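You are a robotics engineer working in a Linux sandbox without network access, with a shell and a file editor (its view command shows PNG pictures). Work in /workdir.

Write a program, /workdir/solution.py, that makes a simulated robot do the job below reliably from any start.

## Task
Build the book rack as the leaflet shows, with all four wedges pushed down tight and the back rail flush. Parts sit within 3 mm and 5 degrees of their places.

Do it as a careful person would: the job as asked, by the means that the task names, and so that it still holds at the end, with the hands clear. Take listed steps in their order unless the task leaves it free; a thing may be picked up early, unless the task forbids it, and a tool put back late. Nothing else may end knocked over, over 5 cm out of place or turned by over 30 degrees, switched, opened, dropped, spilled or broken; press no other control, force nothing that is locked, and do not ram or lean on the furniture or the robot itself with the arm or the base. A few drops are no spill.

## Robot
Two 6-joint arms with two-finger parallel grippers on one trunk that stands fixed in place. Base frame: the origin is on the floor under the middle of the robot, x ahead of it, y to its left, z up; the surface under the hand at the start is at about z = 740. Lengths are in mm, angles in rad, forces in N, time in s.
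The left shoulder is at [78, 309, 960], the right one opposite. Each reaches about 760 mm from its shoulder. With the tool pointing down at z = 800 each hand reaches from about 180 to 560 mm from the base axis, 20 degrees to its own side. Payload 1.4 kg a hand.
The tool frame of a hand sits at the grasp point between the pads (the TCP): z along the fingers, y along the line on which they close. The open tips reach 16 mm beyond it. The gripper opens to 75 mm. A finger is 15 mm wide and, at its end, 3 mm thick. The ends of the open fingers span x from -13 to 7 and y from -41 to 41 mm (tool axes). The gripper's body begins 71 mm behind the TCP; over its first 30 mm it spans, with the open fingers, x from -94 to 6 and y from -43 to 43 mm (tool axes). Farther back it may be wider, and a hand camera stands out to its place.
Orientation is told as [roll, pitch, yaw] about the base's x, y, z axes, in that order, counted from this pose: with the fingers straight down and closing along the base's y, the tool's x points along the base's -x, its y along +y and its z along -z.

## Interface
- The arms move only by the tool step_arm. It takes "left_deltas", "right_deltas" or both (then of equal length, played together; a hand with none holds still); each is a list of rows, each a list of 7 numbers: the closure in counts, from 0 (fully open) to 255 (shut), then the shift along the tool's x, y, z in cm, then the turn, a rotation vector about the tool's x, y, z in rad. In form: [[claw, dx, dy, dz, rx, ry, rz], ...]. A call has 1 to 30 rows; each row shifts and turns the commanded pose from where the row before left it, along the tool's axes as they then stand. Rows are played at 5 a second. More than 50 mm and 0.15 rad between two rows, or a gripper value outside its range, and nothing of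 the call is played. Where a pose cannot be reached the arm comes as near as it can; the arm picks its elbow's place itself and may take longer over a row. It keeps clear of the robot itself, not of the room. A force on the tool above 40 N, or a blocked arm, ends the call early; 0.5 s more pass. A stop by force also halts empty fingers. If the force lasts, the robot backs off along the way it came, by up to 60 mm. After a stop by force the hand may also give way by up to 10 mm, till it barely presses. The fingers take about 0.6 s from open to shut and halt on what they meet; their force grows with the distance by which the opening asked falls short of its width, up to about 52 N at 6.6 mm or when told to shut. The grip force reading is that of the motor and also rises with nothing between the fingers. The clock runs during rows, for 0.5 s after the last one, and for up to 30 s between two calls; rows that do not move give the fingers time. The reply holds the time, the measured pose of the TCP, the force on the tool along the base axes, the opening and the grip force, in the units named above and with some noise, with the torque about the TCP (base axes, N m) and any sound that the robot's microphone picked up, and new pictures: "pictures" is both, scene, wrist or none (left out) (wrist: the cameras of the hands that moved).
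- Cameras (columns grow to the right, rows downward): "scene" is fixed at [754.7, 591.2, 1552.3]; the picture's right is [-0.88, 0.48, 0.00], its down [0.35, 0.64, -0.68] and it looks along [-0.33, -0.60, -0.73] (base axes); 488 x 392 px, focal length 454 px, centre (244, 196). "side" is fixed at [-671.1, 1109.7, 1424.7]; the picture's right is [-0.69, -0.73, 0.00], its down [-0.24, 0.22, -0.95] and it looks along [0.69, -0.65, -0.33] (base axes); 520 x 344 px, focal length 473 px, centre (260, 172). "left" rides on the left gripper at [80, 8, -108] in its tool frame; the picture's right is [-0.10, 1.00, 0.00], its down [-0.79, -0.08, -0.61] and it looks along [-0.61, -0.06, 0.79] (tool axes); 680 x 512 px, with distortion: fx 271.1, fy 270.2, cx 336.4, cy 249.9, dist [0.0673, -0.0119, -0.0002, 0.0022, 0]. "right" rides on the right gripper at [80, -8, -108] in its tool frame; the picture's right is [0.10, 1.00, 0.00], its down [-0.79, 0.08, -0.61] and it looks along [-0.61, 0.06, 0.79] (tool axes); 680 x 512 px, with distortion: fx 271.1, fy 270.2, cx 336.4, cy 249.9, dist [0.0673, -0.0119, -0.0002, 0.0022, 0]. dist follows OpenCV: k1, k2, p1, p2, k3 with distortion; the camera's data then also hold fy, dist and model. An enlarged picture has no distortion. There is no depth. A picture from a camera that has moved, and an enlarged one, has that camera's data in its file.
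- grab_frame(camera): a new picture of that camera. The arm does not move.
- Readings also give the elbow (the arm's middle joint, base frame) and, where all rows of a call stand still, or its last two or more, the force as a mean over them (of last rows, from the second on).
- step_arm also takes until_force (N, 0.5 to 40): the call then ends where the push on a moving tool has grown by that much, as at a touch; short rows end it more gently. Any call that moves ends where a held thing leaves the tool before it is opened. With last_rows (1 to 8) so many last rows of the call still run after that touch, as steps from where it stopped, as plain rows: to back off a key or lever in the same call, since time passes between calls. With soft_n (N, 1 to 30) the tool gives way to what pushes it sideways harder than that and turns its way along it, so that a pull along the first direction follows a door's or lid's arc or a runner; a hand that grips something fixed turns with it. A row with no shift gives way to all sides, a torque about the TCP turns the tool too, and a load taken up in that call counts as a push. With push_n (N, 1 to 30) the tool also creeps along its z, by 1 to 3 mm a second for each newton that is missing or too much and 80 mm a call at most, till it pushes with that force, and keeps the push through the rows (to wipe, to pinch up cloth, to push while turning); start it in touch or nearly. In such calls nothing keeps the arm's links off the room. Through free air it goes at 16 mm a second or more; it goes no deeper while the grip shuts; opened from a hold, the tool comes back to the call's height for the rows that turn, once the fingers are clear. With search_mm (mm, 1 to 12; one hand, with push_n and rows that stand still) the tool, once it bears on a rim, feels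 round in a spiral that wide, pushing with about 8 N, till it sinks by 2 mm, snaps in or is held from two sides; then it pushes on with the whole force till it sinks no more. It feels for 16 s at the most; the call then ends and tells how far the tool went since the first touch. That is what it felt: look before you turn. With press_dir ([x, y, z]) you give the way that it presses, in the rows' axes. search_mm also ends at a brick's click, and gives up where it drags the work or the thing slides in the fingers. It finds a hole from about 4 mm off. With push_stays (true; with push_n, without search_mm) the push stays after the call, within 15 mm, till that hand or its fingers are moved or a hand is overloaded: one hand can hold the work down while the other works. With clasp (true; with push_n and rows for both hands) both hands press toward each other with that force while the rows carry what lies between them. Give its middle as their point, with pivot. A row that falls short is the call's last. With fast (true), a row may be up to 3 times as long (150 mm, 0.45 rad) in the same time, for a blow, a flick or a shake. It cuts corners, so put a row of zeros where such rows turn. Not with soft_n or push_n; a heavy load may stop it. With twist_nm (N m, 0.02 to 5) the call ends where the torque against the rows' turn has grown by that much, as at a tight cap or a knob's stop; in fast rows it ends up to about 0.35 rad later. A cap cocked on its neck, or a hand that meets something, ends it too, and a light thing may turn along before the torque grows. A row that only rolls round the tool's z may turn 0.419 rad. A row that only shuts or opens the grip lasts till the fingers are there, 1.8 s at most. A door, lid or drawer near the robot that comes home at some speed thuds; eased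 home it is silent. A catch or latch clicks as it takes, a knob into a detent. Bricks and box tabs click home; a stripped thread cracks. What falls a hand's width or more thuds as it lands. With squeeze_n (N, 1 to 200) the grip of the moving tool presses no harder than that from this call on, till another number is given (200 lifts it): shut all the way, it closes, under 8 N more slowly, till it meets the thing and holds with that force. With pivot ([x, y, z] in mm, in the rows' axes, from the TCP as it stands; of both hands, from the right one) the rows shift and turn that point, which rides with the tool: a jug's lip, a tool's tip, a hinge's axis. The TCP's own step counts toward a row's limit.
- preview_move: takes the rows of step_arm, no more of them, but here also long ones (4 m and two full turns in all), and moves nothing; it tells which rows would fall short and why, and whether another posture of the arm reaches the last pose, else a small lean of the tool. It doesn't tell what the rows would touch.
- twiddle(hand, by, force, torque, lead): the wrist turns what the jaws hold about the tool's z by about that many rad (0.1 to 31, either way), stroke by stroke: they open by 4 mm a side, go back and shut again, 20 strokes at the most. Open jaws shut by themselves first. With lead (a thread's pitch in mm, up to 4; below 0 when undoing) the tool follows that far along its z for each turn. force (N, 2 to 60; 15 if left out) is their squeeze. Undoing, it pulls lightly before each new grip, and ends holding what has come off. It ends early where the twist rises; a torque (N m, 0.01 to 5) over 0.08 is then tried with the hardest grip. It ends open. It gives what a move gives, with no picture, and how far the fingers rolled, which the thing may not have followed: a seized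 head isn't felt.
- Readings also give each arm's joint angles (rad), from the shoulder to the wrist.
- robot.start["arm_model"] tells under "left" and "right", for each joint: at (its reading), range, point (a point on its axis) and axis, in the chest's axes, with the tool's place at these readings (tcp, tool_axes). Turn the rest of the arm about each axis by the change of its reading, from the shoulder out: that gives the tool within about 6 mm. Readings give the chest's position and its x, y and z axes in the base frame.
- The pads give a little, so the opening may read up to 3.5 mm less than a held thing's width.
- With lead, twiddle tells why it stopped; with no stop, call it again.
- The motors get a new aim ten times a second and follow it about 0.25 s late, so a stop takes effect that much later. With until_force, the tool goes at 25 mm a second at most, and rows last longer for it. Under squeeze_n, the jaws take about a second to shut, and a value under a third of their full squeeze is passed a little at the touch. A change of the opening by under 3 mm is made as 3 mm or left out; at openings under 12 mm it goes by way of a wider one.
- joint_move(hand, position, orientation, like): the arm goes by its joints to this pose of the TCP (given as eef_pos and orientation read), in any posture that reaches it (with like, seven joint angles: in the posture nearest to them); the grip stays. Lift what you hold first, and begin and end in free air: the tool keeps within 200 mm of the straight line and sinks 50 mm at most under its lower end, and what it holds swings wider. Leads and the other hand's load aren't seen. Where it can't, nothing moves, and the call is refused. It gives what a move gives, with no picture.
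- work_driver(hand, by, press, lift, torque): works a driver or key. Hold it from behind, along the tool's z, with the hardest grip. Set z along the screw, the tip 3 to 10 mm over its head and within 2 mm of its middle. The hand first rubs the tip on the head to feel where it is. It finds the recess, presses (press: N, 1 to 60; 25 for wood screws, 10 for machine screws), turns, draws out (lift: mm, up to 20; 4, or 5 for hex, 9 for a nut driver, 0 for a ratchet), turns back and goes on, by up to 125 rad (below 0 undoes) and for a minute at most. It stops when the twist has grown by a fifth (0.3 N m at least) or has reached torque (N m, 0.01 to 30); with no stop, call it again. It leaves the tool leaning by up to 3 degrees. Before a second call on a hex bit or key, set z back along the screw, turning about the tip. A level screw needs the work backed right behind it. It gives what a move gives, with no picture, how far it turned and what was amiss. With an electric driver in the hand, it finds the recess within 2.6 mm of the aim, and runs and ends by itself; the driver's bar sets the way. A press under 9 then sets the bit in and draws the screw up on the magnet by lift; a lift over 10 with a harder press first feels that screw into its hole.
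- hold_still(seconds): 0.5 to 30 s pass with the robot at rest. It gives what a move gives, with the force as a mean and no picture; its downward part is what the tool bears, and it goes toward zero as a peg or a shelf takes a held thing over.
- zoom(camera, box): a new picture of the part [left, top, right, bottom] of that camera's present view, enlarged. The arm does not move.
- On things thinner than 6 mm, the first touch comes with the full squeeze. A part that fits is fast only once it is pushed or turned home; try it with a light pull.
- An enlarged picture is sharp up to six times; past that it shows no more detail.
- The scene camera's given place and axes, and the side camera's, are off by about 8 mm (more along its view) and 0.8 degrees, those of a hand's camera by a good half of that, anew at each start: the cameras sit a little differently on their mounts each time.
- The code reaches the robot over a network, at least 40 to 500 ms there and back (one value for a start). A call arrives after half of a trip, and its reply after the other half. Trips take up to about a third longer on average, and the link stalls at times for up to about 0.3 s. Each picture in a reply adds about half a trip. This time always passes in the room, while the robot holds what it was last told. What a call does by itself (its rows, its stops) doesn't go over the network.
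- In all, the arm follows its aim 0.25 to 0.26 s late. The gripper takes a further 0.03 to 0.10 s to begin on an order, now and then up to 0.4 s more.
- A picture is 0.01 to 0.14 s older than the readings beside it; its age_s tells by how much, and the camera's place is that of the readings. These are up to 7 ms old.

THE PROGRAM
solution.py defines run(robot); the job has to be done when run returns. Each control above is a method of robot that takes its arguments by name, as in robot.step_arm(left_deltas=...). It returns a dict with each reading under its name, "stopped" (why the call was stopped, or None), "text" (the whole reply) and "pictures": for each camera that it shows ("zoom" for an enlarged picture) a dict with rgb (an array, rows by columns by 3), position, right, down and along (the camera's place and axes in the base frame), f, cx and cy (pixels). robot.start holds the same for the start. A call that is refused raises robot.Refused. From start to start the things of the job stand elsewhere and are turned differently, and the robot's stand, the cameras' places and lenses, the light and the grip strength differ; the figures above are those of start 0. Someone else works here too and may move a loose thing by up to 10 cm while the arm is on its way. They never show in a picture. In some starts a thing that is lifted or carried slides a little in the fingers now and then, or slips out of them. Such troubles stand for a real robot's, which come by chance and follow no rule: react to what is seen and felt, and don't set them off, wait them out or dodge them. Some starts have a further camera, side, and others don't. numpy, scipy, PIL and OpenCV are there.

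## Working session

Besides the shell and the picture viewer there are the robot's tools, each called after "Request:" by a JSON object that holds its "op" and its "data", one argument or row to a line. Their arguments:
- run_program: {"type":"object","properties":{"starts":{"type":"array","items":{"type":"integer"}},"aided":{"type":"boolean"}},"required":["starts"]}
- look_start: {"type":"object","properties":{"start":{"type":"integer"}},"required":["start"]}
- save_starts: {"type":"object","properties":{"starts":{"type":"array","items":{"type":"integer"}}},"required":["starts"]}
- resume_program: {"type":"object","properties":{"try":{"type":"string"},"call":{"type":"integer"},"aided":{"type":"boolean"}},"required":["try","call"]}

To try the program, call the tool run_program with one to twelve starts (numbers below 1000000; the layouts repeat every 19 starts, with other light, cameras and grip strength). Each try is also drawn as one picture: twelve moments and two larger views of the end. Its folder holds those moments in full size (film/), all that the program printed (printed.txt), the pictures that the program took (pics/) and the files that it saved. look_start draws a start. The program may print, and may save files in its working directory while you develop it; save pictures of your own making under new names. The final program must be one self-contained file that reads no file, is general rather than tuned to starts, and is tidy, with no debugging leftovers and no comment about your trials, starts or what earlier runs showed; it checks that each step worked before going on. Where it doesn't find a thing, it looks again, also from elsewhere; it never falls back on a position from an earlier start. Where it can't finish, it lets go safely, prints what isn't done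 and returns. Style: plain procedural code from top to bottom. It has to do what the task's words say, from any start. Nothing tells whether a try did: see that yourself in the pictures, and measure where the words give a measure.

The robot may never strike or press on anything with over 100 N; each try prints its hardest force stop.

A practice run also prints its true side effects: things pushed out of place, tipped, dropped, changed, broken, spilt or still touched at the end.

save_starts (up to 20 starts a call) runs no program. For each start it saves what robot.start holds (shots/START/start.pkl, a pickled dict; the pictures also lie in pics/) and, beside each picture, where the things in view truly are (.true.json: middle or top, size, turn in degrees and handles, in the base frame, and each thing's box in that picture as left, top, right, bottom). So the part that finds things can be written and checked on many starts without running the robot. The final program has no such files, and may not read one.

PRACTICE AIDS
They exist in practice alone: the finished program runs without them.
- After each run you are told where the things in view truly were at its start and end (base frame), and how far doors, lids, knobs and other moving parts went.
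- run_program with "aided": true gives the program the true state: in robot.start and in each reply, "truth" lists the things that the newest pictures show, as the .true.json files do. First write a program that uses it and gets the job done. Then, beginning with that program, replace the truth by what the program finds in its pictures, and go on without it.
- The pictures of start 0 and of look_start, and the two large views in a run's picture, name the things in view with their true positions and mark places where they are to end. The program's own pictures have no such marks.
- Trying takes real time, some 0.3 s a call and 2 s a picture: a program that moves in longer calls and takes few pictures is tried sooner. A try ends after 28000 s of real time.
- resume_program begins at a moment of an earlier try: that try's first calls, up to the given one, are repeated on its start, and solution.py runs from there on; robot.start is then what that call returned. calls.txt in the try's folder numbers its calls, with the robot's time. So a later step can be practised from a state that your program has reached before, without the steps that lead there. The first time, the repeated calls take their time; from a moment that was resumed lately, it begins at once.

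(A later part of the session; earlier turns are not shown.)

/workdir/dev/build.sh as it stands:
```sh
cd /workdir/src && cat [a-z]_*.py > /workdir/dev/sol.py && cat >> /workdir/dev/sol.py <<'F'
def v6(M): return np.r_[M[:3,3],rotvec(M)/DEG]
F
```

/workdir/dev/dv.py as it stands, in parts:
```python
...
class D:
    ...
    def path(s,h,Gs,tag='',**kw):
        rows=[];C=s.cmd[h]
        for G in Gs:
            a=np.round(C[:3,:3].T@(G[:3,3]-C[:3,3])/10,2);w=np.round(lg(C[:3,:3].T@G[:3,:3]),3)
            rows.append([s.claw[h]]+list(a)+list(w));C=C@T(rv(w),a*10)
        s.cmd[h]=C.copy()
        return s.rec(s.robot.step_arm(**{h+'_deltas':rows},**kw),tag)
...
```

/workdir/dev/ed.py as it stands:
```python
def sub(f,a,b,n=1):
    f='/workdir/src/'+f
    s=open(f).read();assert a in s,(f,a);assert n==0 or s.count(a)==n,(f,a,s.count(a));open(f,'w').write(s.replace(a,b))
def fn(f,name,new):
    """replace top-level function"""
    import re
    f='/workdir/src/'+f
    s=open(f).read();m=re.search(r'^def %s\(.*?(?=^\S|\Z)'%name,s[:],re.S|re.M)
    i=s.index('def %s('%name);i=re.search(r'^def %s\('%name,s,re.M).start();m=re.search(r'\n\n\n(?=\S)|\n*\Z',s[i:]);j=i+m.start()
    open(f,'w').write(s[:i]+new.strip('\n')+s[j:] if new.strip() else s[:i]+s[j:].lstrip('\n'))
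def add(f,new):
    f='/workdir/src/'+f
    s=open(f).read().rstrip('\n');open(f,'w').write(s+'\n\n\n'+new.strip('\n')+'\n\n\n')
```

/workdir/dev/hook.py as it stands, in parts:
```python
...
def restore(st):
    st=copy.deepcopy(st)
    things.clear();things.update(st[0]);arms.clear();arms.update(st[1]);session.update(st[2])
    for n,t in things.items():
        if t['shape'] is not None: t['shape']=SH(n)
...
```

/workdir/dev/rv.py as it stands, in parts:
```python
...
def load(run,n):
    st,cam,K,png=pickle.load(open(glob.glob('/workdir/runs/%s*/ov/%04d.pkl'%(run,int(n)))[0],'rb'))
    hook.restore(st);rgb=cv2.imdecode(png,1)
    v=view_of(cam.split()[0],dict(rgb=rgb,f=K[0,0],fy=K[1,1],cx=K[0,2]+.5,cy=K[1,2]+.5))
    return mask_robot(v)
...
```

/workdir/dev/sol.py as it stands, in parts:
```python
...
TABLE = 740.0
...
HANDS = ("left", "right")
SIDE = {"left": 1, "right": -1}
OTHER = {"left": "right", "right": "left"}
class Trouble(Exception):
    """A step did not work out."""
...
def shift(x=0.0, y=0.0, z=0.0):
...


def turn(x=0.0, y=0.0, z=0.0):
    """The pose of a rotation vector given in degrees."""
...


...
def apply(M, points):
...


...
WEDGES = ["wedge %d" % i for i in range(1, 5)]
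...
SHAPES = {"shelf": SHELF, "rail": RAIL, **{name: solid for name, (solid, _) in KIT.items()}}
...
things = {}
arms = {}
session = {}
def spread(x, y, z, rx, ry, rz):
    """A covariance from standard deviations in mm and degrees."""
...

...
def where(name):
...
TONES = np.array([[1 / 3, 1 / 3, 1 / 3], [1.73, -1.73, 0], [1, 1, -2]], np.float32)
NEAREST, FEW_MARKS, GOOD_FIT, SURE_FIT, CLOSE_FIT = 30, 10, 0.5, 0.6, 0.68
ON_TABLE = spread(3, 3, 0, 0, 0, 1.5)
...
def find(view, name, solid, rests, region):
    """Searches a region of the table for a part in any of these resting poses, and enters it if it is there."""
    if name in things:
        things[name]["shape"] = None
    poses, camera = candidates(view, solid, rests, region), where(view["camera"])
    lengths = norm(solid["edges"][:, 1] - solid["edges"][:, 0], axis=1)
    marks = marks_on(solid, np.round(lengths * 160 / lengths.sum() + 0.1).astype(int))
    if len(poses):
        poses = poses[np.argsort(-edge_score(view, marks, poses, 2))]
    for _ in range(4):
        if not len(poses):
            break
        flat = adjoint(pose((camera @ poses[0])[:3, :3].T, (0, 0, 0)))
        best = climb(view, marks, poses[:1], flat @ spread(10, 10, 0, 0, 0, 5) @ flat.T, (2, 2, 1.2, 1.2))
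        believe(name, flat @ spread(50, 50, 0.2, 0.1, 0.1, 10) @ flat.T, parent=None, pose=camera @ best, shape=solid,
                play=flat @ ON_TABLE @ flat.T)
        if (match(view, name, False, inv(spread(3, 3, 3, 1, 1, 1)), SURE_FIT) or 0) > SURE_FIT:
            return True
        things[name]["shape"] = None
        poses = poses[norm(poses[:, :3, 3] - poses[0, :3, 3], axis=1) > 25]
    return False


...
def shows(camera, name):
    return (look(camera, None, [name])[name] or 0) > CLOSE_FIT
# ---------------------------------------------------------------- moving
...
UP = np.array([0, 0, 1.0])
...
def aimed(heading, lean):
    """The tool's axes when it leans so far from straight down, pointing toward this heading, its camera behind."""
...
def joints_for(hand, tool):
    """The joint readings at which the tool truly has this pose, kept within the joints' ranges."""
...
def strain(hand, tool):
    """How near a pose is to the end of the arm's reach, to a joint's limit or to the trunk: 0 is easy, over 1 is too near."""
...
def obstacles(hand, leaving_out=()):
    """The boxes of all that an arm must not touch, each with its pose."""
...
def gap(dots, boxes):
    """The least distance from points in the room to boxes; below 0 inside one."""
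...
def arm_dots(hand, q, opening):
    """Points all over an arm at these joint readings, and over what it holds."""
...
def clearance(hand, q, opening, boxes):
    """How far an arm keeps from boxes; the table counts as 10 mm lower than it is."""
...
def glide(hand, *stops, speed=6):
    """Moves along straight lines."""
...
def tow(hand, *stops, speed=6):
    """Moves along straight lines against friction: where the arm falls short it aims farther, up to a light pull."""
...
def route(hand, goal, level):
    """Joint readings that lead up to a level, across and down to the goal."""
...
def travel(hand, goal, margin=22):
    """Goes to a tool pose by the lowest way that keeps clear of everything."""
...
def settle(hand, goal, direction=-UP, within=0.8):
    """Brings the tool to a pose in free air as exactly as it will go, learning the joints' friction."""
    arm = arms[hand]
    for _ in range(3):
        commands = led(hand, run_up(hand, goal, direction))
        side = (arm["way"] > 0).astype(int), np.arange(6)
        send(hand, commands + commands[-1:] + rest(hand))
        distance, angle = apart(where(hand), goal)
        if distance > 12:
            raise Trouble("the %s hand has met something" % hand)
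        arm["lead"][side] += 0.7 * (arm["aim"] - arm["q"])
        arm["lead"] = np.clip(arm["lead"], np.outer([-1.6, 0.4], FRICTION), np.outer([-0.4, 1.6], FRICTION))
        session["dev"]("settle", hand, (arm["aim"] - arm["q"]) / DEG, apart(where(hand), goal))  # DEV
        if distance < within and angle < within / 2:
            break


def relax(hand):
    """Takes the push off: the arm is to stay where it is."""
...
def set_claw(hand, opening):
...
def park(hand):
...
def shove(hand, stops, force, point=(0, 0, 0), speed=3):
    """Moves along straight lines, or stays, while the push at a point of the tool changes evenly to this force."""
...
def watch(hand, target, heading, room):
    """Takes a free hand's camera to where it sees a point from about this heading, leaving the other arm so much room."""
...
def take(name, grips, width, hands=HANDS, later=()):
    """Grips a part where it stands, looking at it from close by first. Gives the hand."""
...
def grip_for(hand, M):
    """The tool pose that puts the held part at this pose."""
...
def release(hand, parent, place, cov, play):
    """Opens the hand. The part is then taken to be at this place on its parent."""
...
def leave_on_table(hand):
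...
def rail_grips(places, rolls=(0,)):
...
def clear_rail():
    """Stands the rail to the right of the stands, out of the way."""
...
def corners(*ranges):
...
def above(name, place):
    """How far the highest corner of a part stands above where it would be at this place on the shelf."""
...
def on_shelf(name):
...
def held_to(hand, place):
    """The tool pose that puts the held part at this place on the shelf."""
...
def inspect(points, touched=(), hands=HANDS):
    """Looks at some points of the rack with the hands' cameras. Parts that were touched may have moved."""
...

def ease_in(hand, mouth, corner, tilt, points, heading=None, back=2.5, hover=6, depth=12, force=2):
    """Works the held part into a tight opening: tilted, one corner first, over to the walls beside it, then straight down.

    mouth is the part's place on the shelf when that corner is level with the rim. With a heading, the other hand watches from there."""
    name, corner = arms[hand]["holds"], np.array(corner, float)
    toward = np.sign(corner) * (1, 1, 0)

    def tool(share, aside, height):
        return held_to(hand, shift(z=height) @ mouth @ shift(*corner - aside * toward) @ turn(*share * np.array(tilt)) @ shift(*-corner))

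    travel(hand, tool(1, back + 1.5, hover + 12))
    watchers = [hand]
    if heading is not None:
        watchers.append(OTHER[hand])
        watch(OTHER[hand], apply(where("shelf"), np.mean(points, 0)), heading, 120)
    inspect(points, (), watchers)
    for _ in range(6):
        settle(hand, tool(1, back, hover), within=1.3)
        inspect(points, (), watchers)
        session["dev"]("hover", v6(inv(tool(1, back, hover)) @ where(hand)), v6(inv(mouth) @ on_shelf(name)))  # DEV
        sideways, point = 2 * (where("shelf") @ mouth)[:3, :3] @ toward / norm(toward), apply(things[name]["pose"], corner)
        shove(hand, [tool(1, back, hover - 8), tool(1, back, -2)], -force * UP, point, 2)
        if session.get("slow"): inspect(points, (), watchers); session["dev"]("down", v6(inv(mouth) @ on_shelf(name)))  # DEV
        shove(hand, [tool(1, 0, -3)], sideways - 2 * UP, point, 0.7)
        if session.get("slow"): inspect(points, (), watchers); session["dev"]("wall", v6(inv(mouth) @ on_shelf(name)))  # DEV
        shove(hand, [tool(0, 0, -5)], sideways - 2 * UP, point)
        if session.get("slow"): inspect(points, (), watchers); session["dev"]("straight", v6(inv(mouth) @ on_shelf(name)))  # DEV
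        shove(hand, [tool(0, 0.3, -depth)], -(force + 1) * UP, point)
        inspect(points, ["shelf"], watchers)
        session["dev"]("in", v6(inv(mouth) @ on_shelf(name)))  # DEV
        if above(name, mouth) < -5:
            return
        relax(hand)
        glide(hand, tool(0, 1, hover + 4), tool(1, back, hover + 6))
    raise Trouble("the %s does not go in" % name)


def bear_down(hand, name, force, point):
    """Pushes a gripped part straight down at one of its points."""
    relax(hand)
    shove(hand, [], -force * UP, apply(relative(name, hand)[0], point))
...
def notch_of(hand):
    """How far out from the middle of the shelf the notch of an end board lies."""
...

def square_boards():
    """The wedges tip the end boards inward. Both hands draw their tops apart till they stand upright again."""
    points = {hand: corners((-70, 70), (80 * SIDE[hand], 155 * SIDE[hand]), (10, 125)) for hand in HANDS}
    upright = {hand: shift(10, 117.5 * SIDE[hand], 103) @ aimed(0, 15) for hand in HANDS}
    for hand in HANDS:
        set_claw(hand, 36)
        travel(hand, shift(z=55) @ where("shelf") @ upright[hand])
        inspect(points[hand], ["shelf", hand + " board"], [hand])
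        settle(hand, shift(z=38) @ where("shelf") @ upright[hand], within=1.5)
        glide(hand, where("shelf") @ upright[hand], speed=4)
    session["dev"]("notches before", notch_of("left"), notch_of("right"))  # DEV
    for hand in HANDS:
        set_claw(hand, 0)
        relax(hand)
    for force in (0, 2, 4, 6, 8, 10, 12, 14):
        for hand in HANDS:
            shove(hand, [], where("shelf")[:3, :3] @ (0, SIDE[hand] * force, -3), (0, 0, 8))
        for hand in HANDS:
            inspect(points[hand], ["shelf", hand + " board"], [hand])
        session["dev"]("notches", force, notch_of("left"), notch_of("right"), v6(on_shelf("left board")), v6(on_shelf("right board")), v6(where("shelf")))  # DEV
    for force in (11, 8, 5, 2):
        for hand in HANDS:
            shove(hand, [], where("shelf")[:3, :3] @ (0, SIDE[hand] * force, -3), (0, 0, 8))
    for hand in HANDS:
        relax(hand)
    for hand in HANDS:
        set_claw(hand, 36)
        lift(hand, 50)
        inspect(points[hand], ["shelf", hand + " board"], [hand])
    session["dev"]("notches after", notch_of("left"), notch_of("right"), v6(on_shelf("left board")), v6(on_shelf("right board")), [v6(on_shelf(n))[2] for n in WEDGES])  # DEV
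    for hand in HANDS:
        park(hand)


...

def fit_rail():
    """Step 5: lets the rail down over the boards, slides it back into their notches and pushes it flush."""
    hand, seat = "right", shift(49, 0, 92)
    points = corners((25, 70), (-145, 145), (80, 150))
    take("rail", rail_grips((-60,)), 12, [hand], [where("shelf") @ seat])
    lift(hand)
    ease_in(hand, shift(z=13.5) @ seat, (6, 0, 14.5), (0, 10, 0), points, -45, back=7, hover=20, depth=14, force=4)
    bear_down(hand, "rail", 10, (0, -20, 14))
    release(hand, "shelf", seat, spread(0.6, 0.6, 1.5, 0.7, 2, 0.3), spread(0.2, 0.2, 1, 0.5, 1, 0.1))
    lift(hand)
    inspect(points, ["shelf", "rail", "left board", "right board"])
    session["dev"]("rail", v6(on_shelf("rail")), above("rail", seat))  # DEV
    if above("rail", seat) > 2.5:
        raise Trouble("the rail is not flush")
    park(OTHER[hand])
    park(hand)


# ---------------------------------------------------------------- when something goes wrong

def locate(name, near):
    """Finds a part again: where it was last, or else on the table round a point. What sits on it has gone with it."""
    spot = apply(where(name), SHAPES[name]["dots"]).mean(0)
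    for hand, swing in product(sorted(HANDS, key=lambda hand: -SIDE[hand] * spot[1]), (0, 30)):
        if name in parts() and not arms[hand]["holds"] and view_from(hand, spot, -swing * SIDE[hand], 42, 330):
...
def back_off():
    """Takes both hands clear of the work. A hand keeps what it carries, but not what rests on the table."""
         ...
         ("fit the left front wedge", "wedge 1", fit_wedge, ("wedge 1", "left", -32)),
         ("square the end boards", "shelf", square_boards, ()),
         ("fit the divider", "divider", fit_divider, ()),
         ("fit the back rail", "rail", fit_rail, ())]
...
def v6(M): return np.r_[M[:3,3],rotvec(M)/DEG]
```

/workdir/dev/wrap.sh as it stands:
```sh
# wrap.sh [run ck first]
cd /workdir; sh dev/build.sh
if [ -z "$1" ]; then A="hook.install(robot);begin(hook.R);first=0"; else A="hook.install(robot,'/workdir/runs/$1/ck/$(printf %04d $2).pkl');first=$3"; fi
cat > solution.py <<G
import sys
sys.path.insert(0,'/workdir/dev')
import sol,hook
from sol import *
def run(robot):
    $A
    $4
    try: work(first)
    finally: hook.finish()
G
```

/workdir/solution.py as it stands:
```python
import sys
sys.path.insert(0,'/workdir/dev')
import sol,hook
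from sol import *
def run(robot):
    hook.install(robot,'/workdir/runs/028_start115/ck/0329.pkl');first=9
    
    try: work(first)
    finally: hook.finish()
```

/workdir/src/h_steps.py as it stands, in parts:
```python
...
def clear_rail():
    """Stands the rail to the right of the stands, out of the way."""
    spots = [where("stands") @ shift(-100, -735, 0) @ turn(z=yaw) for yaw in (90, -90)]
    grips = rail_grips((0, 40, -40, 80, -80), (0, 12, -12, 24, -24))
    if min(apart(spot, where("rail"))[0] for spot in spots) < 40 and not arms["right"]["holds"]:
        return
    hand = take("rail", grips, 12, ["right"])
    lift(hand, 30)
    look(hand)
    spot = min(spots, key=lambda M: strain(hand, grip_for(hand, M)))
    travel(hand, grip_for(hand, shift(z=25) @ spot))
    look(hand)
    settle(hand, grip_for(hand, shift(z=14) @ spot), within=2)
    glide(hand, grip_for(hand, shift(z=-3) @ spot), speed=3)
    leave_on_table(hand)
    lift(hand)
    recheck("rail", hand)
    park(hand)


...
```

View /workdir/pics/m.png

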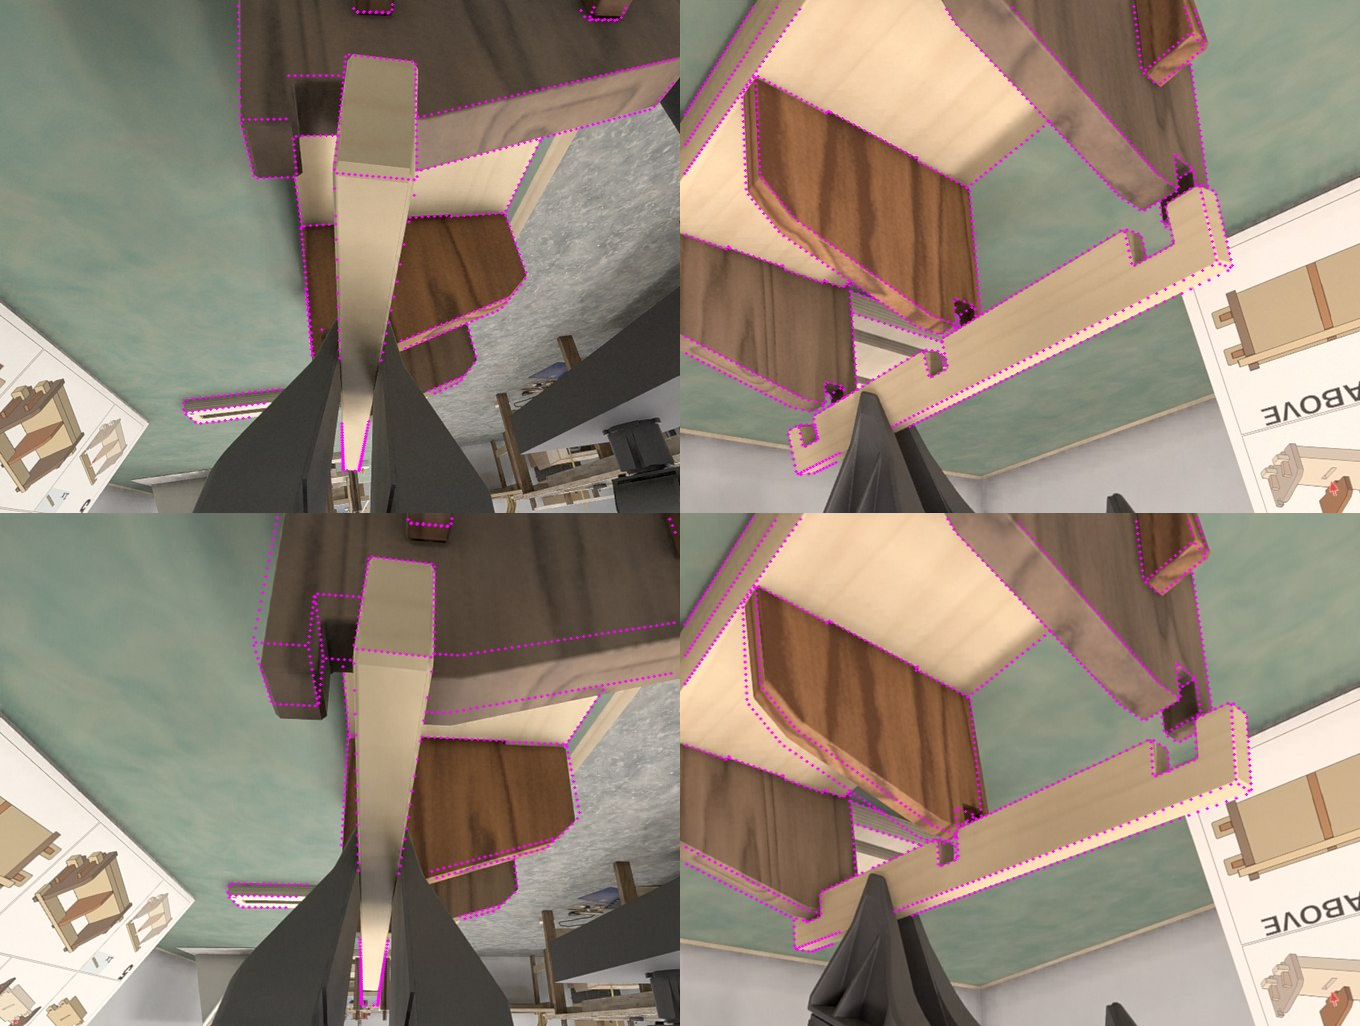

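```bash
cd /workdir; cat > /tmp/s.py <<'E'
import re,glob,numpy as np
seqs=[]
for f in glob.glob('runs/028_*/dev.txt'):
    cur=[]
    for l in open(f):
        if ' settle ' in l:
            cur.append(float(l.rsplit('[',1)[1].split()[0]))
        else:
            if cur: seqs.append(cur)
            cur=[]
for k in range(3):
    a=np.array([s[k] for s in seqs if len(s)>k]);print(k,len(a),np.percentile(a,[10,50,75,90]))
print(np.percentile([s[-1] for s in seqs],[10,50,75,90,97]))
E
python3 /tmp/s.py; for d in runs/028_*; do echo $d; awk '/fit the divider/{f=1} f' $d/dev.txt | grep ' hover \| in \[' | head -8| cut -c1-140; done
```

```text
0 247 [0.818 1.97  2.915 3.764]
1 175 [0.74  1.53  2.02  2.746]
2 98 [0.687  1.38   1.9675 2.634 ]
[0.516 1.07  1.4   1.964 2.75 ]
runs/028_start100
396 910 hover [-1.06  1.7   0.08 -0.04  0.09 -0.37] [-11.37   0.96  21.89  -0.06   9.88   0.36]
402 924 in [ -0.48   0.76 -12.58   0.27  -1.95   0.26]
runs/028_start102
413 853 hover [ 0.36 -0.58  0.55  0.18  0.26 -0.03] [-8.92 -0.16 20.22 -0.27  9.82 -0.03]
419 866 in [-0.67  1.29 -5.6   3.12  0.47  0.  ]
424 875 hover [ 0.18 -1.72  1.24  0.51  0.18 -0.25] [-7.85  0.26 19.52 -0.18  9.43  0.05]
430 887 in [ -1.17   0.82 -12.17   0.38  -0.04   0.34]
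runs/028_start104
460 1211 hover [ 1.64  0.61 -0.33 -0.21  0.23  0.15] [-10.24  -1.77  20.76  -0.23  10.26  -0.03]
466 1226 in [ -1.21   1.27 -12.33   0.23  -1.66   0.43]
runs/028_start112
402 872 hover [ 0.57  1.81 -0.31  0.08  0.13  0.09] [-11.1   -0.7   21.47  -0.14   9.97  -0.1 ]
408 885 in [-10.89  -1.16   8.78  -3.49   0.91  -0.93]
415 900 hover [2.76 0.17 1.54 0.14 0.1  0.18] [-9.85 -1.73 18.51 -0.13  9.96 -0.21]
421 912 in [ -0.45   0.67 -12.65   0.31  -1.2    0.1 ]
runs/028_start113
412 1072 hover [ 0.43  2.1   0.92 -0.55  0.33  0.05] [-11.98  -0.39  20.38  -0.32  10.55   0.08]
418 1086 in [-11.21  -2.23   8.84  -3.29  -0.06  -0.65]
424 1100 hover [-0.82  0.09  0.61 -0.35  0.14 -0.34] [-10.15   0.88  20.81  -0.1   10.27   0.42]
430 1115 in [ -0.55   0.76 -12.25   0.41  -0.89   0.31]
runs/028_start115
390 812 hover [ 1.46 -0.39 -1.55  0.54  0.38  0.06] [-8.53 -2.14 21.39 -0.41  9.54 -0.26]
396 824 in [ 1.47  0.07  0.71  0.1  -0.4  -0.54]
403 839 hover [ 3.49 -0.37  1.1   0.09  0.04  0.1 ] [-9.45 -2.54 18.51 -0.06  9.97 -0.12]
409 851 in [ 1.87 -0.03  1.19  0.75 -0.2  -0.83]
416 866 hover [ 2.94 -1.19  0.29  0.03  0.21  0.05] [-8.58 -2.48 19.12 -0.22 10.   -0.03]
422 878 in [-0.08 -0.39 -5.54 -3.03 -1.19  0.31]
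429 893 hover [ 5.19 -1.52 -1.44 -0.11  0.62  0.78] [-7.96 -5.35 18.55 -0.68 10.52 -0.52]
435 906 in [-0.05 -0.95 -5.66 -3.12 -0.43  0.27]
runs/028_start116
438 1027 hover [ 1.64 -0.24  0.05  0.09  0.02 -0.13] [-9.35 -1.47 20.48 -0.02  9.86  0.08]
444 1041 in [-0.3  -0.82 -5.44 -3.49 -0.63 -0.02]
450 1053 hover [1.97 0.15 1.49 0.06 0.19 0.09] [-9.89 -1.09 18.86 -0.2   9.99 -0.09]
456 1067 in [-1.75 -0.75  3.69 -6.15 -0.13 -0.62]
463 1083 hover [ 3.08 -0.29  1.23  1.08 -3.51 -0.3 ] [-8.3  -0.92 22.09  3.47  8.94 -0.66]
469 1099 in [ -0.56   0.18 -12.69   0.24  -1.01   0.26]
runs/028_start117
413 897 hover [-0.26  1.43  0.69  0.06  0.04  0.06] [-10.85   0.51  20.96  -0.04   9.97  -0.07]
419 910 in [-2.78 -0.02  3.65 -6.4  -1.16 -1.15]
424 920 hover [-5.44  0.49 -0.72  0.64  1.31 -0.84] [-9.52  3.79 23.43 -1.26  9.02  0.52]
430 934 in [-0.22  5.23  1.59 -0.31 -0.37  0.11]
437 950 hover [-0.37  0.62  1.25  0.57  0.04 -0.18] [-9.86  0.98 20.46 -0.06  9.43 -0.16]
443 963 in [ -0.64   0.68 -12.38  -0.05   0.04  -0.02]
runs/028_start120
408 976 hover [ 0.52 -0.22  0.05  0.29  0.12  0.07] [-9.01 -0.49 20.8  -0.13  9.76 -0.17]
414 991 in [-6.33 -1.1   8.93 -3.44  0.62 -0.57]
419 1001 hover [ 1.36 -0.6   0.5   0.22  0.29 -0.06] [-8.96 -1.04 19.76 -0.29  9.78 -0.03]
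425 1015 in [ -0.75   0.99 -12.11   0.23  -0.    -0.  ]
```

```bash
cd /workdir; cat dev/rv.py dev/lg.py; cat > /tmp/s.py <<'E'
import sys,glob,pickle
sys.path.insert(0,'/workdir/dev')
import numpy as np
np.set_printoptions(precision=1,suppress=True,linewidth=200)
import sol,hook
from sol import *
for run,a,b,n in (('028_start104',104,128,'left board'),('028_start117',88,114,'left board'),('028_start102',88,109,'left board'),('028_start116',132,150,'left board'),('028_start116',176,195,'right board'),('028_start120',131,148,'right board')):
    print(run)
    for f in sorted(glob.glob('runs/%s/ov/*.pkl'%run)):
        k=int(f[-8:-4])
        if a<=k<=b:
            st=pickle.load(open(f,'rb'));hook.restore(st[0])
            print(k,st[1],'shelf',v6(where('shelf'))[[0,1,5]],'board',v6(where(n)),'rel',v6(on_shelf(n))[:3])
E
python3 /tmp/s.py
```

```text
"""re-match a saved view: rv.py run call [x0 y0 x1 y1 scale]"""
import sys,pickle;sys.path.insert(0,'/workdir/dev')
import sol,dbg,hook,glob
from sol import *
def load(run,n):
    st,cam,K,png=pickle.load(open(glob.glob('/workdir/runs/%s*/ov/%04d.pkl'%(run,int(n)))[0],'rb'))
    hook.restore(st);rgb=cv2.imdecode(png,1)
    v=view_of(cam.split()[0],dict(rgb=rgb,f=K[0,0],fy=K[1,1],cx=K[0,2]+.5,cy=K[1,2]+.5))
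    return mask_robot(v)
if __name__=='__main__':
    ims=[]
    for a in sys.argv[2:]:
        a=[int(x) for x in a.split(',')]
        v=load(sys.argv[1],a[0]);match_all(v);print(dbg.lg(v))
        if len(a)>1:
            s=a[5];ims.append(dbg.overlay(v,s)[a[2]*s:a[4]*s,a[1]*s:a[3]*s])
        else: ims.append(dbg.overlay(v))
    dbg.sheet(ims,min(2,len(ims)))
import sys,pickle;sys.path.insert(0,'/workdir/dev')
import sol,dbg
from sol import *
L=pickle.load(open(sys.argv[1]+'/log.pkl','rb'));a,b=map(int,sys.argv[2:4])
for i,(n,k,kw,r,st) in enumerate(L):
    if a<=n<=b and k!='grab_frame':
        for h in HANDS:
            if h+'_deltas' in kw:
                c=L[i+1][4][h]['c'] if i+1<len(L) else st[h]['c']
                q=inverse(h,reading(r,h))[0]
                print(n,'%.0f'%r['t'],h,len(kw[h+'_deltas']),np.array(r[h+'_eef_pos']),'q',q/DEG,'cmd-q',(inverse(h,c)[0]-q)/DEG,np.array(r[h+'_ft_force']),r[h+'_opening'],{x:y for x,y in r.items() if not x.startswith(('left','right','chest')) and x!='t' and y})
028_start104
104 right camera shelf [400.45 -27.05  -0.12] board [402.55 116.63 737.83   0.04   0.06   0.13] rel [  1.82 143.69  -1.79]
110 left camera shelf [400.42 -36.94  -0.15] board [400.53  80.68 740.22  -1.02   0.37  -0.46] rel [ -0.2  117.62   0.56]
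111 right camera shelf [403.86 -45.56   0.93] board [403.18  83.07 737.89  -0.13   0.31  -0.52] rel [  1.42 128.63  -1.82]
115 left camera shelf [403.79 -46.44   0.94] board [400.24  70.83 740.04   0.65   0.18   1.32] rel [ -1.62 117.31   0.31]
116 right camera shelf [405.22 -56.83   2.06] board [400.73  71.53 740.05   1.02   0.03   1.36] rel [  0.14 128.44   0.3 ]
122 left camera shelf [405.22 -63.53   2.05] board [400.2   53.64 740.07  -0.45   0.28   2.26] rel [ -0.82 117.27   0.31]
123 right camera shelf [407.94 -71.5    3.2 ] board [401.23  54.96 739.98  -0.2    0.08   2.36] rel [  0.37 126.64   0.2 ]
127 left camera shelf [407.5  -71.65   3.22] board [400.38  54.91 739.78  -0.05   0.08   3.22] rel [  0.   126.76   0.  ]
128 right camera shelf [407.46 -71.83   3.17] board [400.67  55.99 739.75   0.36   0.19   3.1 ] rel [  0.29 128.    -0.01]
028_start117
89 left camera shelf [394.2   39.78   0.84] board [393.32 189.7  740.47   1.01  -0.68   1.57] rel [  1.33 149.92   1.01]
90 right camera shelf [394.45  38.88   0.64] board [393.32 190.13 740.42   0.98  -0.68   1.71] rel [  0.56 151.25   0.96]
94 left camera shelf [394.46  37.75   0.62] board [394.31 155.04 740.74   0.69  -0.09   0.88] rel [  1.13 117.28   1.21]
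95 right camera shelf [397.02  30.34   0.88] board [395.38 158.15 740.39   1.05  -0.34   1.03] rel [  0.32 127.82   0.81]
101 left camera shelf [397.15  21.56   0.91] board [396.8  139.17 740.8   -0.62   0.06   0.87] rel [  1.52 117.6    1.18]
102 right camera shelf [400.98  15.16   1.77] board [398.83 140.23 741.29  -0.53   0.47   1.07] rel [  1.72 125.07   1.62]
108 left camera shelf [401.27   5.41   1.76] board [398.52 122.92 741.07  -0.75  -0.01   1.56] rel [  0.86 117.53   1.37]
109 right camera shelf [402.91   7.63   2.16] board [398.82 124.05 740.75  -0.65  -0.1    1.68] rel [  0.31 116.49   1.01]
113 left camera shelf [402.79   7.69   2.21] board [398.31 124.17 739.75  -0.07   0.06   2.21] rel [  0.   116.57   0.  ]
114 right camera shelf [401.17   6.4    1.7 ] board [397.66 124.47 739.37  -0.12   0.27   1.98] rel [ -0.01 118.13  -0.38]
028_start102
88 right camera shelf [337.32  78.32   0.2 ] board [337.36 233.07 739.74   2.01  -0.47   0.11] rel [  0.57 154.75   0.35]
93 left camera shelf [337.52  70.19   0.2 ] board [337.57 187.71 740.02  -0.66   0.09   0.23] rel [  0.47 117.52   0.53]
94 right camera shelf [337.92  62.31   0.2 ] board [338.3  189.37 739.65  -0.28  -0.09   0.2 ] rel [  0.83 127.06   0.12]
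98 left camera shelf [338.02  60.44   0.14] board [337.72 177.9  739.62   0.63   0.12   0.52] rel [ -0.01 117.46   0.07]
99 right camera shelf [338.63  58.55   0.29] board [338.62 180.19 739.81   0.87  -0.03   0.65] rel [  0.6  121.64   0.22]
103 left camera shelf [338.62  56.65   0.31] board [339.39 174.23 739.81   0.6   -0.09   0.76] rel [  1.41 117.58   0.2 ]
104 right camera shelf [339.37  56.77   0.19] board [339.68 175.   739.83   0.71  -0.13   0.75] rel [  0.7  118.24   0.2 ]
108 left camera shelf [339.53  56.63   0.22] board [339.08 174.9  739.63  -0.1   -0.01   0.22] rel [  0.   118.28   0.  ]
109 right camera shelf [339.56  56.15   0.25] board [339.77 174.26 739.61  -0.01   0.09   0.6 ] rel [  0.72 118.1   -0.01]
028_start116
133 left camera shelf [398.3  -65.41   1.24] board [395.88  84.26 740.03   1.47  -0.49   1.13] rel [  0.82 149.68   0.63]
134 right camera shelf [398.6  -65.86   1.17] board [396.06  84.11 739.86   1.5   -0.4    1.66] rel [  0.52 149.99   0.47]
138 left camera shelf [398.69 -69.19   1.14] board [395.55  48.36 740.05   0.67   0.21   1.34] rel [ -0.79 117.58   0.61]
139 right camera shelf [401.58 -81.45   2.21] board [396.85  50.95 739.81   1.15  -0.09   1.51] rel [  0.38 132.49   0.34]
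144 left camera shelf [401.39 -82.6    2.22] board [396.35  34.82 740.12   0.72   0.07   2.38] rel [ -0.49 117.53   0.63]
145 right camera shelf [401.12 -82.09   2.23] board [396.92  35.6  739.89   0.92  -0.05   2.42] rel [  0.38 117.77   0.38]
149 left camera shelf [401.2  -82.14   2.25] board [396.58  35.59 739.51  -0.07   0.03   2.25] rel [  0.   117.82   0.  ]
150 right camera shelf [401.18 -82.37   2.27] board [397.27  35.2  739.53  -0.36   0.11   2.43] rel [  0.76 117.64   0.02]
028_start116
177 left camera shelf [400.76 -82.15   2.29] board [ 407.85 -237.15  739.94   -2.66   -0.17    2.13] rel [   0.88 -155.15    0.23]
178 right camera shelf [400.62 -81.16   2.57] board [ 408.33 -237.59  740.06   -2.56   -0.11    2.07] rel [   0.69 -156.62    0.35]
182 left camera shelf [400.65 -75.12   2.4 ] board [ 404.79 -192.55  739.47   -0.28    0.17    1.61] rel [  -0.79 -117.5    -0.19]
183 right camera shelf [400.49 -60.9    1.9 ] board [ 405.84 -193.07  739.81   -0.09    0.21    1.52] rel [   0.95 -132.27    0.15]
189 left camera shelf [400.65 -52.46   1.57] board [ 403.57 -169.92  739.64    0.65    0.2     1.3 ] rel [  -0.31 -117.5     0.  ]
190 right camera shelf [400.75 -52.98   1.36] board [ 404.44 -171.11  740.06    0.66    0.23    1.21] rel [   0.89 -118.18    0.42]
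194 left camera shelf [400.76 -52.99   1.27] board [ 403.37 -170.71  739.64   -0.04    0.04    1.27] rel [  -0.   -117.75    0.  ]
195 right camera shelf [400.66 -52.98   1.38] board [ 404.13 -170.71  739.62    0.34   -0.03    1.08] rel [   0.62 -117.78   -0.01]
028_start120
131 right camera shelf [388.7  -92.67  -0.24] board [ 388.58 -247.24  739.77   -2.1    -0.1    -0.95] rel [   0.51 -154.57   -0.04]
137 left camera shelf [389.04 -81.81  -0.41] board [ 387.88 -199.3   739.81    1.07    0.17   -0.56] rel [  -0.32 -117.5     0.07]
138 right camera shelf [390.63 -74.35  -1.06] board [ 388.44 -200.25  740.14    1.02    0.12   -0.95] rel [   0.13 -125.92    0.4 ]
142 left camera shelf [390.91 -70.56  -1.27] board [ 387.84 -188.02  739.91   -0.94    0.08   -1.41] rel [  -0.46 -117.5     0.18]
143 right camera shelf [390.99 -71.81  -1.33] board [ 388.69 -190.05  739.83   -1.18    0.14   -1.69] rel [   0.45 -118.27    0.1 ]
147 left camera shelf [391.15 -71.68  -1.49] board [ 388.07 -189.97  739.75   -0.08    0.07   -1.49] rel [   0.   -118.33    0.  ]
148 right camera shelf [391.03 -71.36  -1.32] board [ 388.77 -189.66  739.77    0.35    0.     -1.7 ] rel [   0.47 -118.32    0.03]
```

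```bash
cd /workdir; tail -22 runs/028_start115/dev.txt | grep -v ' see ' | cut -c1-150; cat > /tmp/s.py <<'E'
import sys,glob,pickle
sys.path.insert(0,'/workdir/dev')
import numpy as np
np.set_printoptions(precision=1,suppress=True,linewidth=200)
import sol,hook
from sol import *
hook.restore(pickle.load(open('runs/028_start115/ck/0778.pkl','rb')))
hand='right'
print(v6(where('rail')),v6(where('shelf')),v6(where('stands')),v6(where(hand)))
boxes = obstacles(hand)
spots = [shift(x, y * SIDE[hand], TABLE) @ turn(z=yaw) for x, y, yaw in product((380, 440, 500), range(0, 600, 50), range(0, 360, 45))]
sc=[(-1 if strain(hand, grip_for(hand, M)) > 1 else gap(arm_dots(hand, joints_for(hand, grip_for(hand, M)), 40), boxes),v6(M)) for M in spots]
for s in sorted(sc,key=lambda s:-s[0])[:8]: print(s)
spot=spots[int(np.argmax([s[0] for s in sc]))]
goal=grip_for(hand, shift(z=20) @ spot)
lowest = min(goal[2, 3], where(hand)[2, 3])
for lift in (0,80,180,230):
    path = route(hand, goal, lowest + lift)
    print(np.array([clearance(hand, q, arms[hand]["opening"], boxes) for q in path]))
E
python3 /tmp/s.py
```

```text
754 1648 in [ 1.32 -1.06  1.85  0.47  0.08 -0.62]
758 1660 settle right [ 0.09  0.05 -0.05 -0.78 -0.19  0.57] [1.89 0.32]
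759 1662 settle right [ 0.17  0.12  0.4  -0.17  0.09  0.57] [3.64 0.9 ]
760 1665 settle right [ 0.16 -0.11 -0.05 -0.12  0.27  0.61] [0.97 0.41]
762 1665 hover [ 6.15 -0.81 -0.59  0.18  1.19 -0.53] [-9.83 -2.27 13.88 -1.19  9.44  0.07]
768 1680 in [ 1.43 -1.8  -0.33  0.79  0.12 -0.39]
771 1688 TROUBLE the rail does not go in
771 1688 CHECKPOINT trouble real 2863
778 1712 TROUBLE the right hand has no clear way
778 1712 CHECKPOINT trouble real 2889
786 1722 TROUBLE the right hand has no clear way
786 1722 CHECKPOINT trouble real 2900
794 1732 TROUBLE the right hand has no clear way
794 1732 CHECKPOINT trouble real 2913
802 1742 TROUBLE the right hand has no clear way
802 1742 CHECKPOINT trouble real 2924
[ 252.93 -300.89  927.59  -55.55   53.2   -77.11] [398.72   5.69 739.78  -0.07   0.07   5.65] [550.59 373.15 740.19  -0.02   0.    -0.24] [ 251.33 -299.36  999.      0.65  171.3    -0.14]
(np.float64(10.748906177886163), array([ 440., -300.,  740.,   -0.,   -0., -135.]))
(np.float64(-0.49207224653030224), array([ 500., -350.,  740.,   -0.,   -0., -135.]))
(-1, array([380.,   0., 740.,   0.,   0.,  45.]))
(-1, array([380.,   0., 740.,   0.,   0.,  90.]))
(-1, array([380.,   0., 740.,   0.,   0., 135.]))
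(-1, array([380.,   0., 740.,   0.,   0., 180.]))
(-1, array([ 380.,    0.,  740.,   -0.,   -0., -135.]))
(-1, array([380.,   0., 740.,   0.,   0., -45.]))
[ 67.23  66.48  64.25  60.61  55.68  49.61  42.6   34.88  26.72  18.4   10.21   2.44  -4.62 -10.75 -15.74 -19.43 -21.75 -22.68 -22.25 -20.56 -17.76 -14.04  -9.61  -4.7    0.46  -0.69  -6.56 -11.11
 -14.55 -17.06 -18.96 -20.44 -21.29 -21.56]
[ 67.23  66.42  64.05  60.27  55.33  49.56  43.35  37.15  31.41  26.56  22.99  21.02  20.83  22.52  26.04  31.23  37.84  45.52  53.92  62.63  65.55  59.84  55.07  51.55  49.25  46.61  44.78  43.72
  43.37  42.57  37.35  27.78   9.87  -6.35 -17.57 -21.56]
[ 67.23  66.5   64.44  61.46  58.18  55.37  53.87  54.46  57.77  64.19  73.75  86.17  83.86  81.81  81.08  81.21  81.78  82.49  82.9   76.72  72.61  70.3   69.55  67.01  59.46  48.02  35.6   28.13
  25.54  25.08  24.18  14.62  -0.88 -12.29 -19.23 -21.56]
[ 67.23  73.61  79.98  79.29  77.47  75.2   73.51  73.63  76.74  83.75  95.12  89.59  83.76  80.57  79.44  79.68  80.63  81.77  82.81  83.57  84.03  84.17  84.77  86.47  89.    75.03  56.26  35.91
  17.82  14.94  15.57  18.34  20.91   6.99  -5.53 -14.46 -19.79 -21.56]
```

```bash
cd /workdir; cat > /tmp/e.py <<'E'
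import sys; sys.path.insert(0,'/workdir/dev')
from ed import *
fn('h_steps.py','square_boards','''
def square_boards():
    """The wedges tip the end boards inward. Both hands draw their tops apart till they stand upright again."""
    points = {hand: corners((-70, 70), (80 * SIDE[hand], 155 * SIDE[hand]), (10, 125)) for hand in HANDS}
    upright = {hand: shift(10, 117.5 * SIDE[hand], 103) @ aimed(0, 15) for hand in HANDS}
    for most in (9, 12, 15):
        for hand in HANDS:
            set_claw(hand, 36)
            travel(hand, shift(z=55) @ where("shelf") @ upright[hand])
            inspect(points[hand], ["shelf", hand + " board"], [hand])
            settle(hand, shift(z=38) @ where("shelf") @ upright[hand], within=2)
            glide(hand, where("shelf") @ upright[hand], speed=4)
        session["dev"]("notches before", notch_of("left"), notch_of("right"))  # DEV
        for hand in HANDS:
            set_claw(hand, 0)
            relax(hand)
        for force, hand in product([*range(3, most, 3), *range(most, -1, -3)], HANDS):
            shove(hand, [], where("shelf")[:3, :3] @ (0, SIDE[hand] * force, -3), (0, 0, 8))
        for hand in HANDS:
            relax(hand)
            set_claw(hand, 36)
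        for hand in HANDS:
            lift(hand, 55)
            inspect(points[hand], ["shelf", hand + " board"], [hand])
        session["dev"]("notches after", notch_of("left"), notch_of("right"), [round(on_shelf(n)[2, 3], 1) for n in WEDGES])  # DEV
        if min(notch_of(hand) for hand in HANDS) > 116.6:
            break
    for hand in HANDS:
        park(hand)
''')
sub('i_run.py','''         ("square the end boards", "shelf", square_boards, ()),
''','')
fn('h_steps.py','ease_in','''
def ease_in(hand, mouth, corner, tilt, points, heading=None, back=2.5, hover=6, depth=12, force=2):
    """Works the held part into a tight opening: tilted, one corner first, over to the walls beside it, then straight down.

    mouth is the part's place on the shelf when that corner is level with the rim. With a heading, the other hand watches from there."""
    name, corner = arms[hand]["holds"], np.array(corner, float)
    toward, watchers = np.sign(corner) * (1, 1, 0), [hand] if heading is None else [hand, OTHER[hand]]

    def place(share, aside, height):
        return shift(z=height) @ mouth @ shift(*corner - aside * toward) @ turn(*share * np.array(tilt)) @ shift(*-corner)

    def tool(share, aside, height):
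        return held_to(hand, place(share, aside, height))

    travel(hand, tool(1, back + 1.5, hover + 12))
    if heading is not None:
        watch(OTHER[hand], apply(where("shelf"), np.mean(points, 0)), heading, 120)
    inspect(points, (), watchers)
    for again in range(5):
        if again:
            relax(hand)
            glide(hand, shift(z=14) @ where(hand), tool(1, back, hover + 6))
            inspect(points, ["shelf"], watchers)
        for _ in range(3):
            settle(hand, tool(1, back, hover), within=1.3)
            inspect(points, (), watchers)
            session["dev"]("hover", v6(inv(place(1, back, hover)) @ on_shelf(name)))  # DEV
            if norm((where(hand) - tool(1, back, hover))[:2, 3]) < 1.8:
                break
        sideways, point = 2 * (where("shelf") @ mouth)[:3, :3] @ toward / norm(toward), apply(things[name]["pose"], corner)
        if hover > 10:
            shove(hand, [tool(1, back, 7)], -1.5 * UP, point, 2)
            inspect(points, (), watchers)
            session["dev"]("gate", v6(inv(place(1, back, 7)) @ on_shelf(name)), above(name, place(1, back, 7)))  # DEV
            if above(name, place(1, back, 7)) > 5:
                continue
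        shove(hand, [tool(1, back, -2)], -force * UP, point, 1.5)
        shove(hand, [tool(1, 0, -3)], sideways - 2 * UP, point, 0.7)
        shove(hand, [tool(0, 0, -5)], sideways - 2 * UP, point)
        shove(hand, [tool(0, 0.3, -depth)], -(force + 1) * UP, point)
        inspect(points, ["shelf"], watchers)
        session["dev"]("in", v6(inv(mouth) @ on_shelf(name)))  # DEV
        if above(name, mouth) < -5:
            return
    raise Trouble("the %s does not go in" % name)
''')
fn('h_steps.py','fit_rail','''
def fit_rail():
    """Step 5: lets the rail down over the boards, slides it back into their notches and pushes it flush."""
    hand, points = "right", corners((25, 70), (-145, 145), (80, 150))
    if things["rail"]["parent"] == "shelf":
        take("rail", rail_grips((-60,)), 12, [hand])
    if arms[hand]["holds"]:
        clear_rail()
    if min(notch_of(side) for side in HANDS) < 116.8:
        square_boards()
    seat = shift(49, (notch_of("left") - notch_of("right")) / 2, 92)
    take("rail", rail_grips((-60,)), 12, [hand], [where("shelf") @ seat])
    lift(hand)
    ease_in(hand, shift(z=13.5) @ seat, (6, 0, 14.5), (0, 10, 0), points, -45, back=7, hover=20, depth=14, force=3)
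    bear_down(hand, "rail", 10, (0, -20, 14))
    release(hand, "shelf", seat, spread(0.6, 0.6, 1.5, 0.7, 2, 0.3), spread(0.2, 0.2, 1, 0.5, 1, 0.1))
    lift(hand)
    inspect(points, ["shelf", "rail", "left board", "right board"])
    session["dev"]("rail", v6(on_shelf("rail")), above("rail", seat))  # DEV
    if above("rail", seat) > 2.5:
        raise Trouble("the rail is not flush")
    park(OTHER[hand])
    park(hand)
''')
sub('h_steps.py','''    for _ in range(3):
        tow(hand, held_to(hand, shift(0, s * 113, 0)), speed=4)
''','''    for force in (2, 2.5, 3, 3.5, 4, 4):
        point = apply(things[name]["pose"], (0, 0, 15))
        shove(hand, [], where("shelf")[:3, :3] @ (0, 0, -2), point)
        shove(hand, [held_to(hand, shift(0, s * 115, -1))], where("shelf")[:3, :3] @ (0, -s * force, -2), point, 2.5)
        relax(hand)
''')
sub('d_vision.py','NEAREST, FEW_MARKS, GOOD_FIT, SURE_FIT, CLOSE_FIT = 30, 10, 0.5, 0.6, 0.68','NEAREST, FEW_MARKS, GOOD_FIT, SURE_FIT = 30, 10, 0.5, 0.68')
sub('d_vision.py','> CLOSE_FIT','> SURE_FIT')
fn('i_run.py','let_go','''
def set_down(hand):
    """Puts what a hand holds on a free spot of the table, upright if the arm can."""
    name, boxes, options = arms[hand]["holds"], obstacles(hand), []
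    for x, y, yaw, level in product((350, 410, 470), range(0, 600, 60), range(0, 360, 45), (True, False)):
        tool = shift(x, y * SIDE[hand]) @ turn(z=yaw) @ (grip_for(hand, np.eye(4)) if level else aimed(0, 20))
        tool = shift(z=TABLE - apply(tool @ things[name]["pose"], SHAPES[name]["dots"])[:, 2].min()) @ tool
        if strain(hand, tool) < 1:
            options.append((min(20, clearance(hand, joints_for(hand, shift(z=15) @ tool), 40, boxes)) + 5 * level, -strain(hand, tool), tool))
    tool = max(options, key=lambda option: option[:2])[2]
    travel(hand, shift(z=20) @ tool)
    glide(hand, shift(z=-3) @ tool, speed=3)
    leave_on_table(hand)
    lift(hand)
    park(hand)


def let_go():
    back_off()
    for hand in HANDS:
        if arms[hand]["holds"]:
            set_down(hand)
''')
E
python3 /tmp/e.py; sh dev/wrap.sh; cat > /tmp/s.py <<'E'
import sys,glob,pickle,time
sys.path.insert(0,'/workdir/dev')
import numpy as np
np.set_printoptions(precision=1,suppress=True,linewidth=200)
import sol,hook
from sol import *
hook.restore(pickle.load(open('runs/028_start115/ck/0778.pkl','rb')))
def tr(h,g): print(v6(g),v6(g@things['rail']['pose']),clearance(h,joints_for(h,g),12,obstacles(h))); raise SystemExit
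sol.travel=tr
t=time.time()
try: sol.set_down('right')
finally: print(time.time()-t)
E
python3 /tmp/s.py
```

```text
[ 350.   -180.    948.75   61.68  148.9   -10.88] [ 360.   -192.04  879.04  -30.09   66.85 -119.76] 30.0
1.5149931907653809
```

```bash
cd /workdir; cat > /tmp/e.py <<'E'
import sys; sys.path.insert(0,'/workdir/dev')
from ed import *
sub('h_steps.py','''    hand = take("rail", grips, 12, ["right"])
    lift(hand, 30)''','''    hand = take("rail", grips, 12, ["right"])
    lift(hand)''')
E
python3 /tmp/e.py; sh dev/wrap.sh
```

```text
(no output)
```

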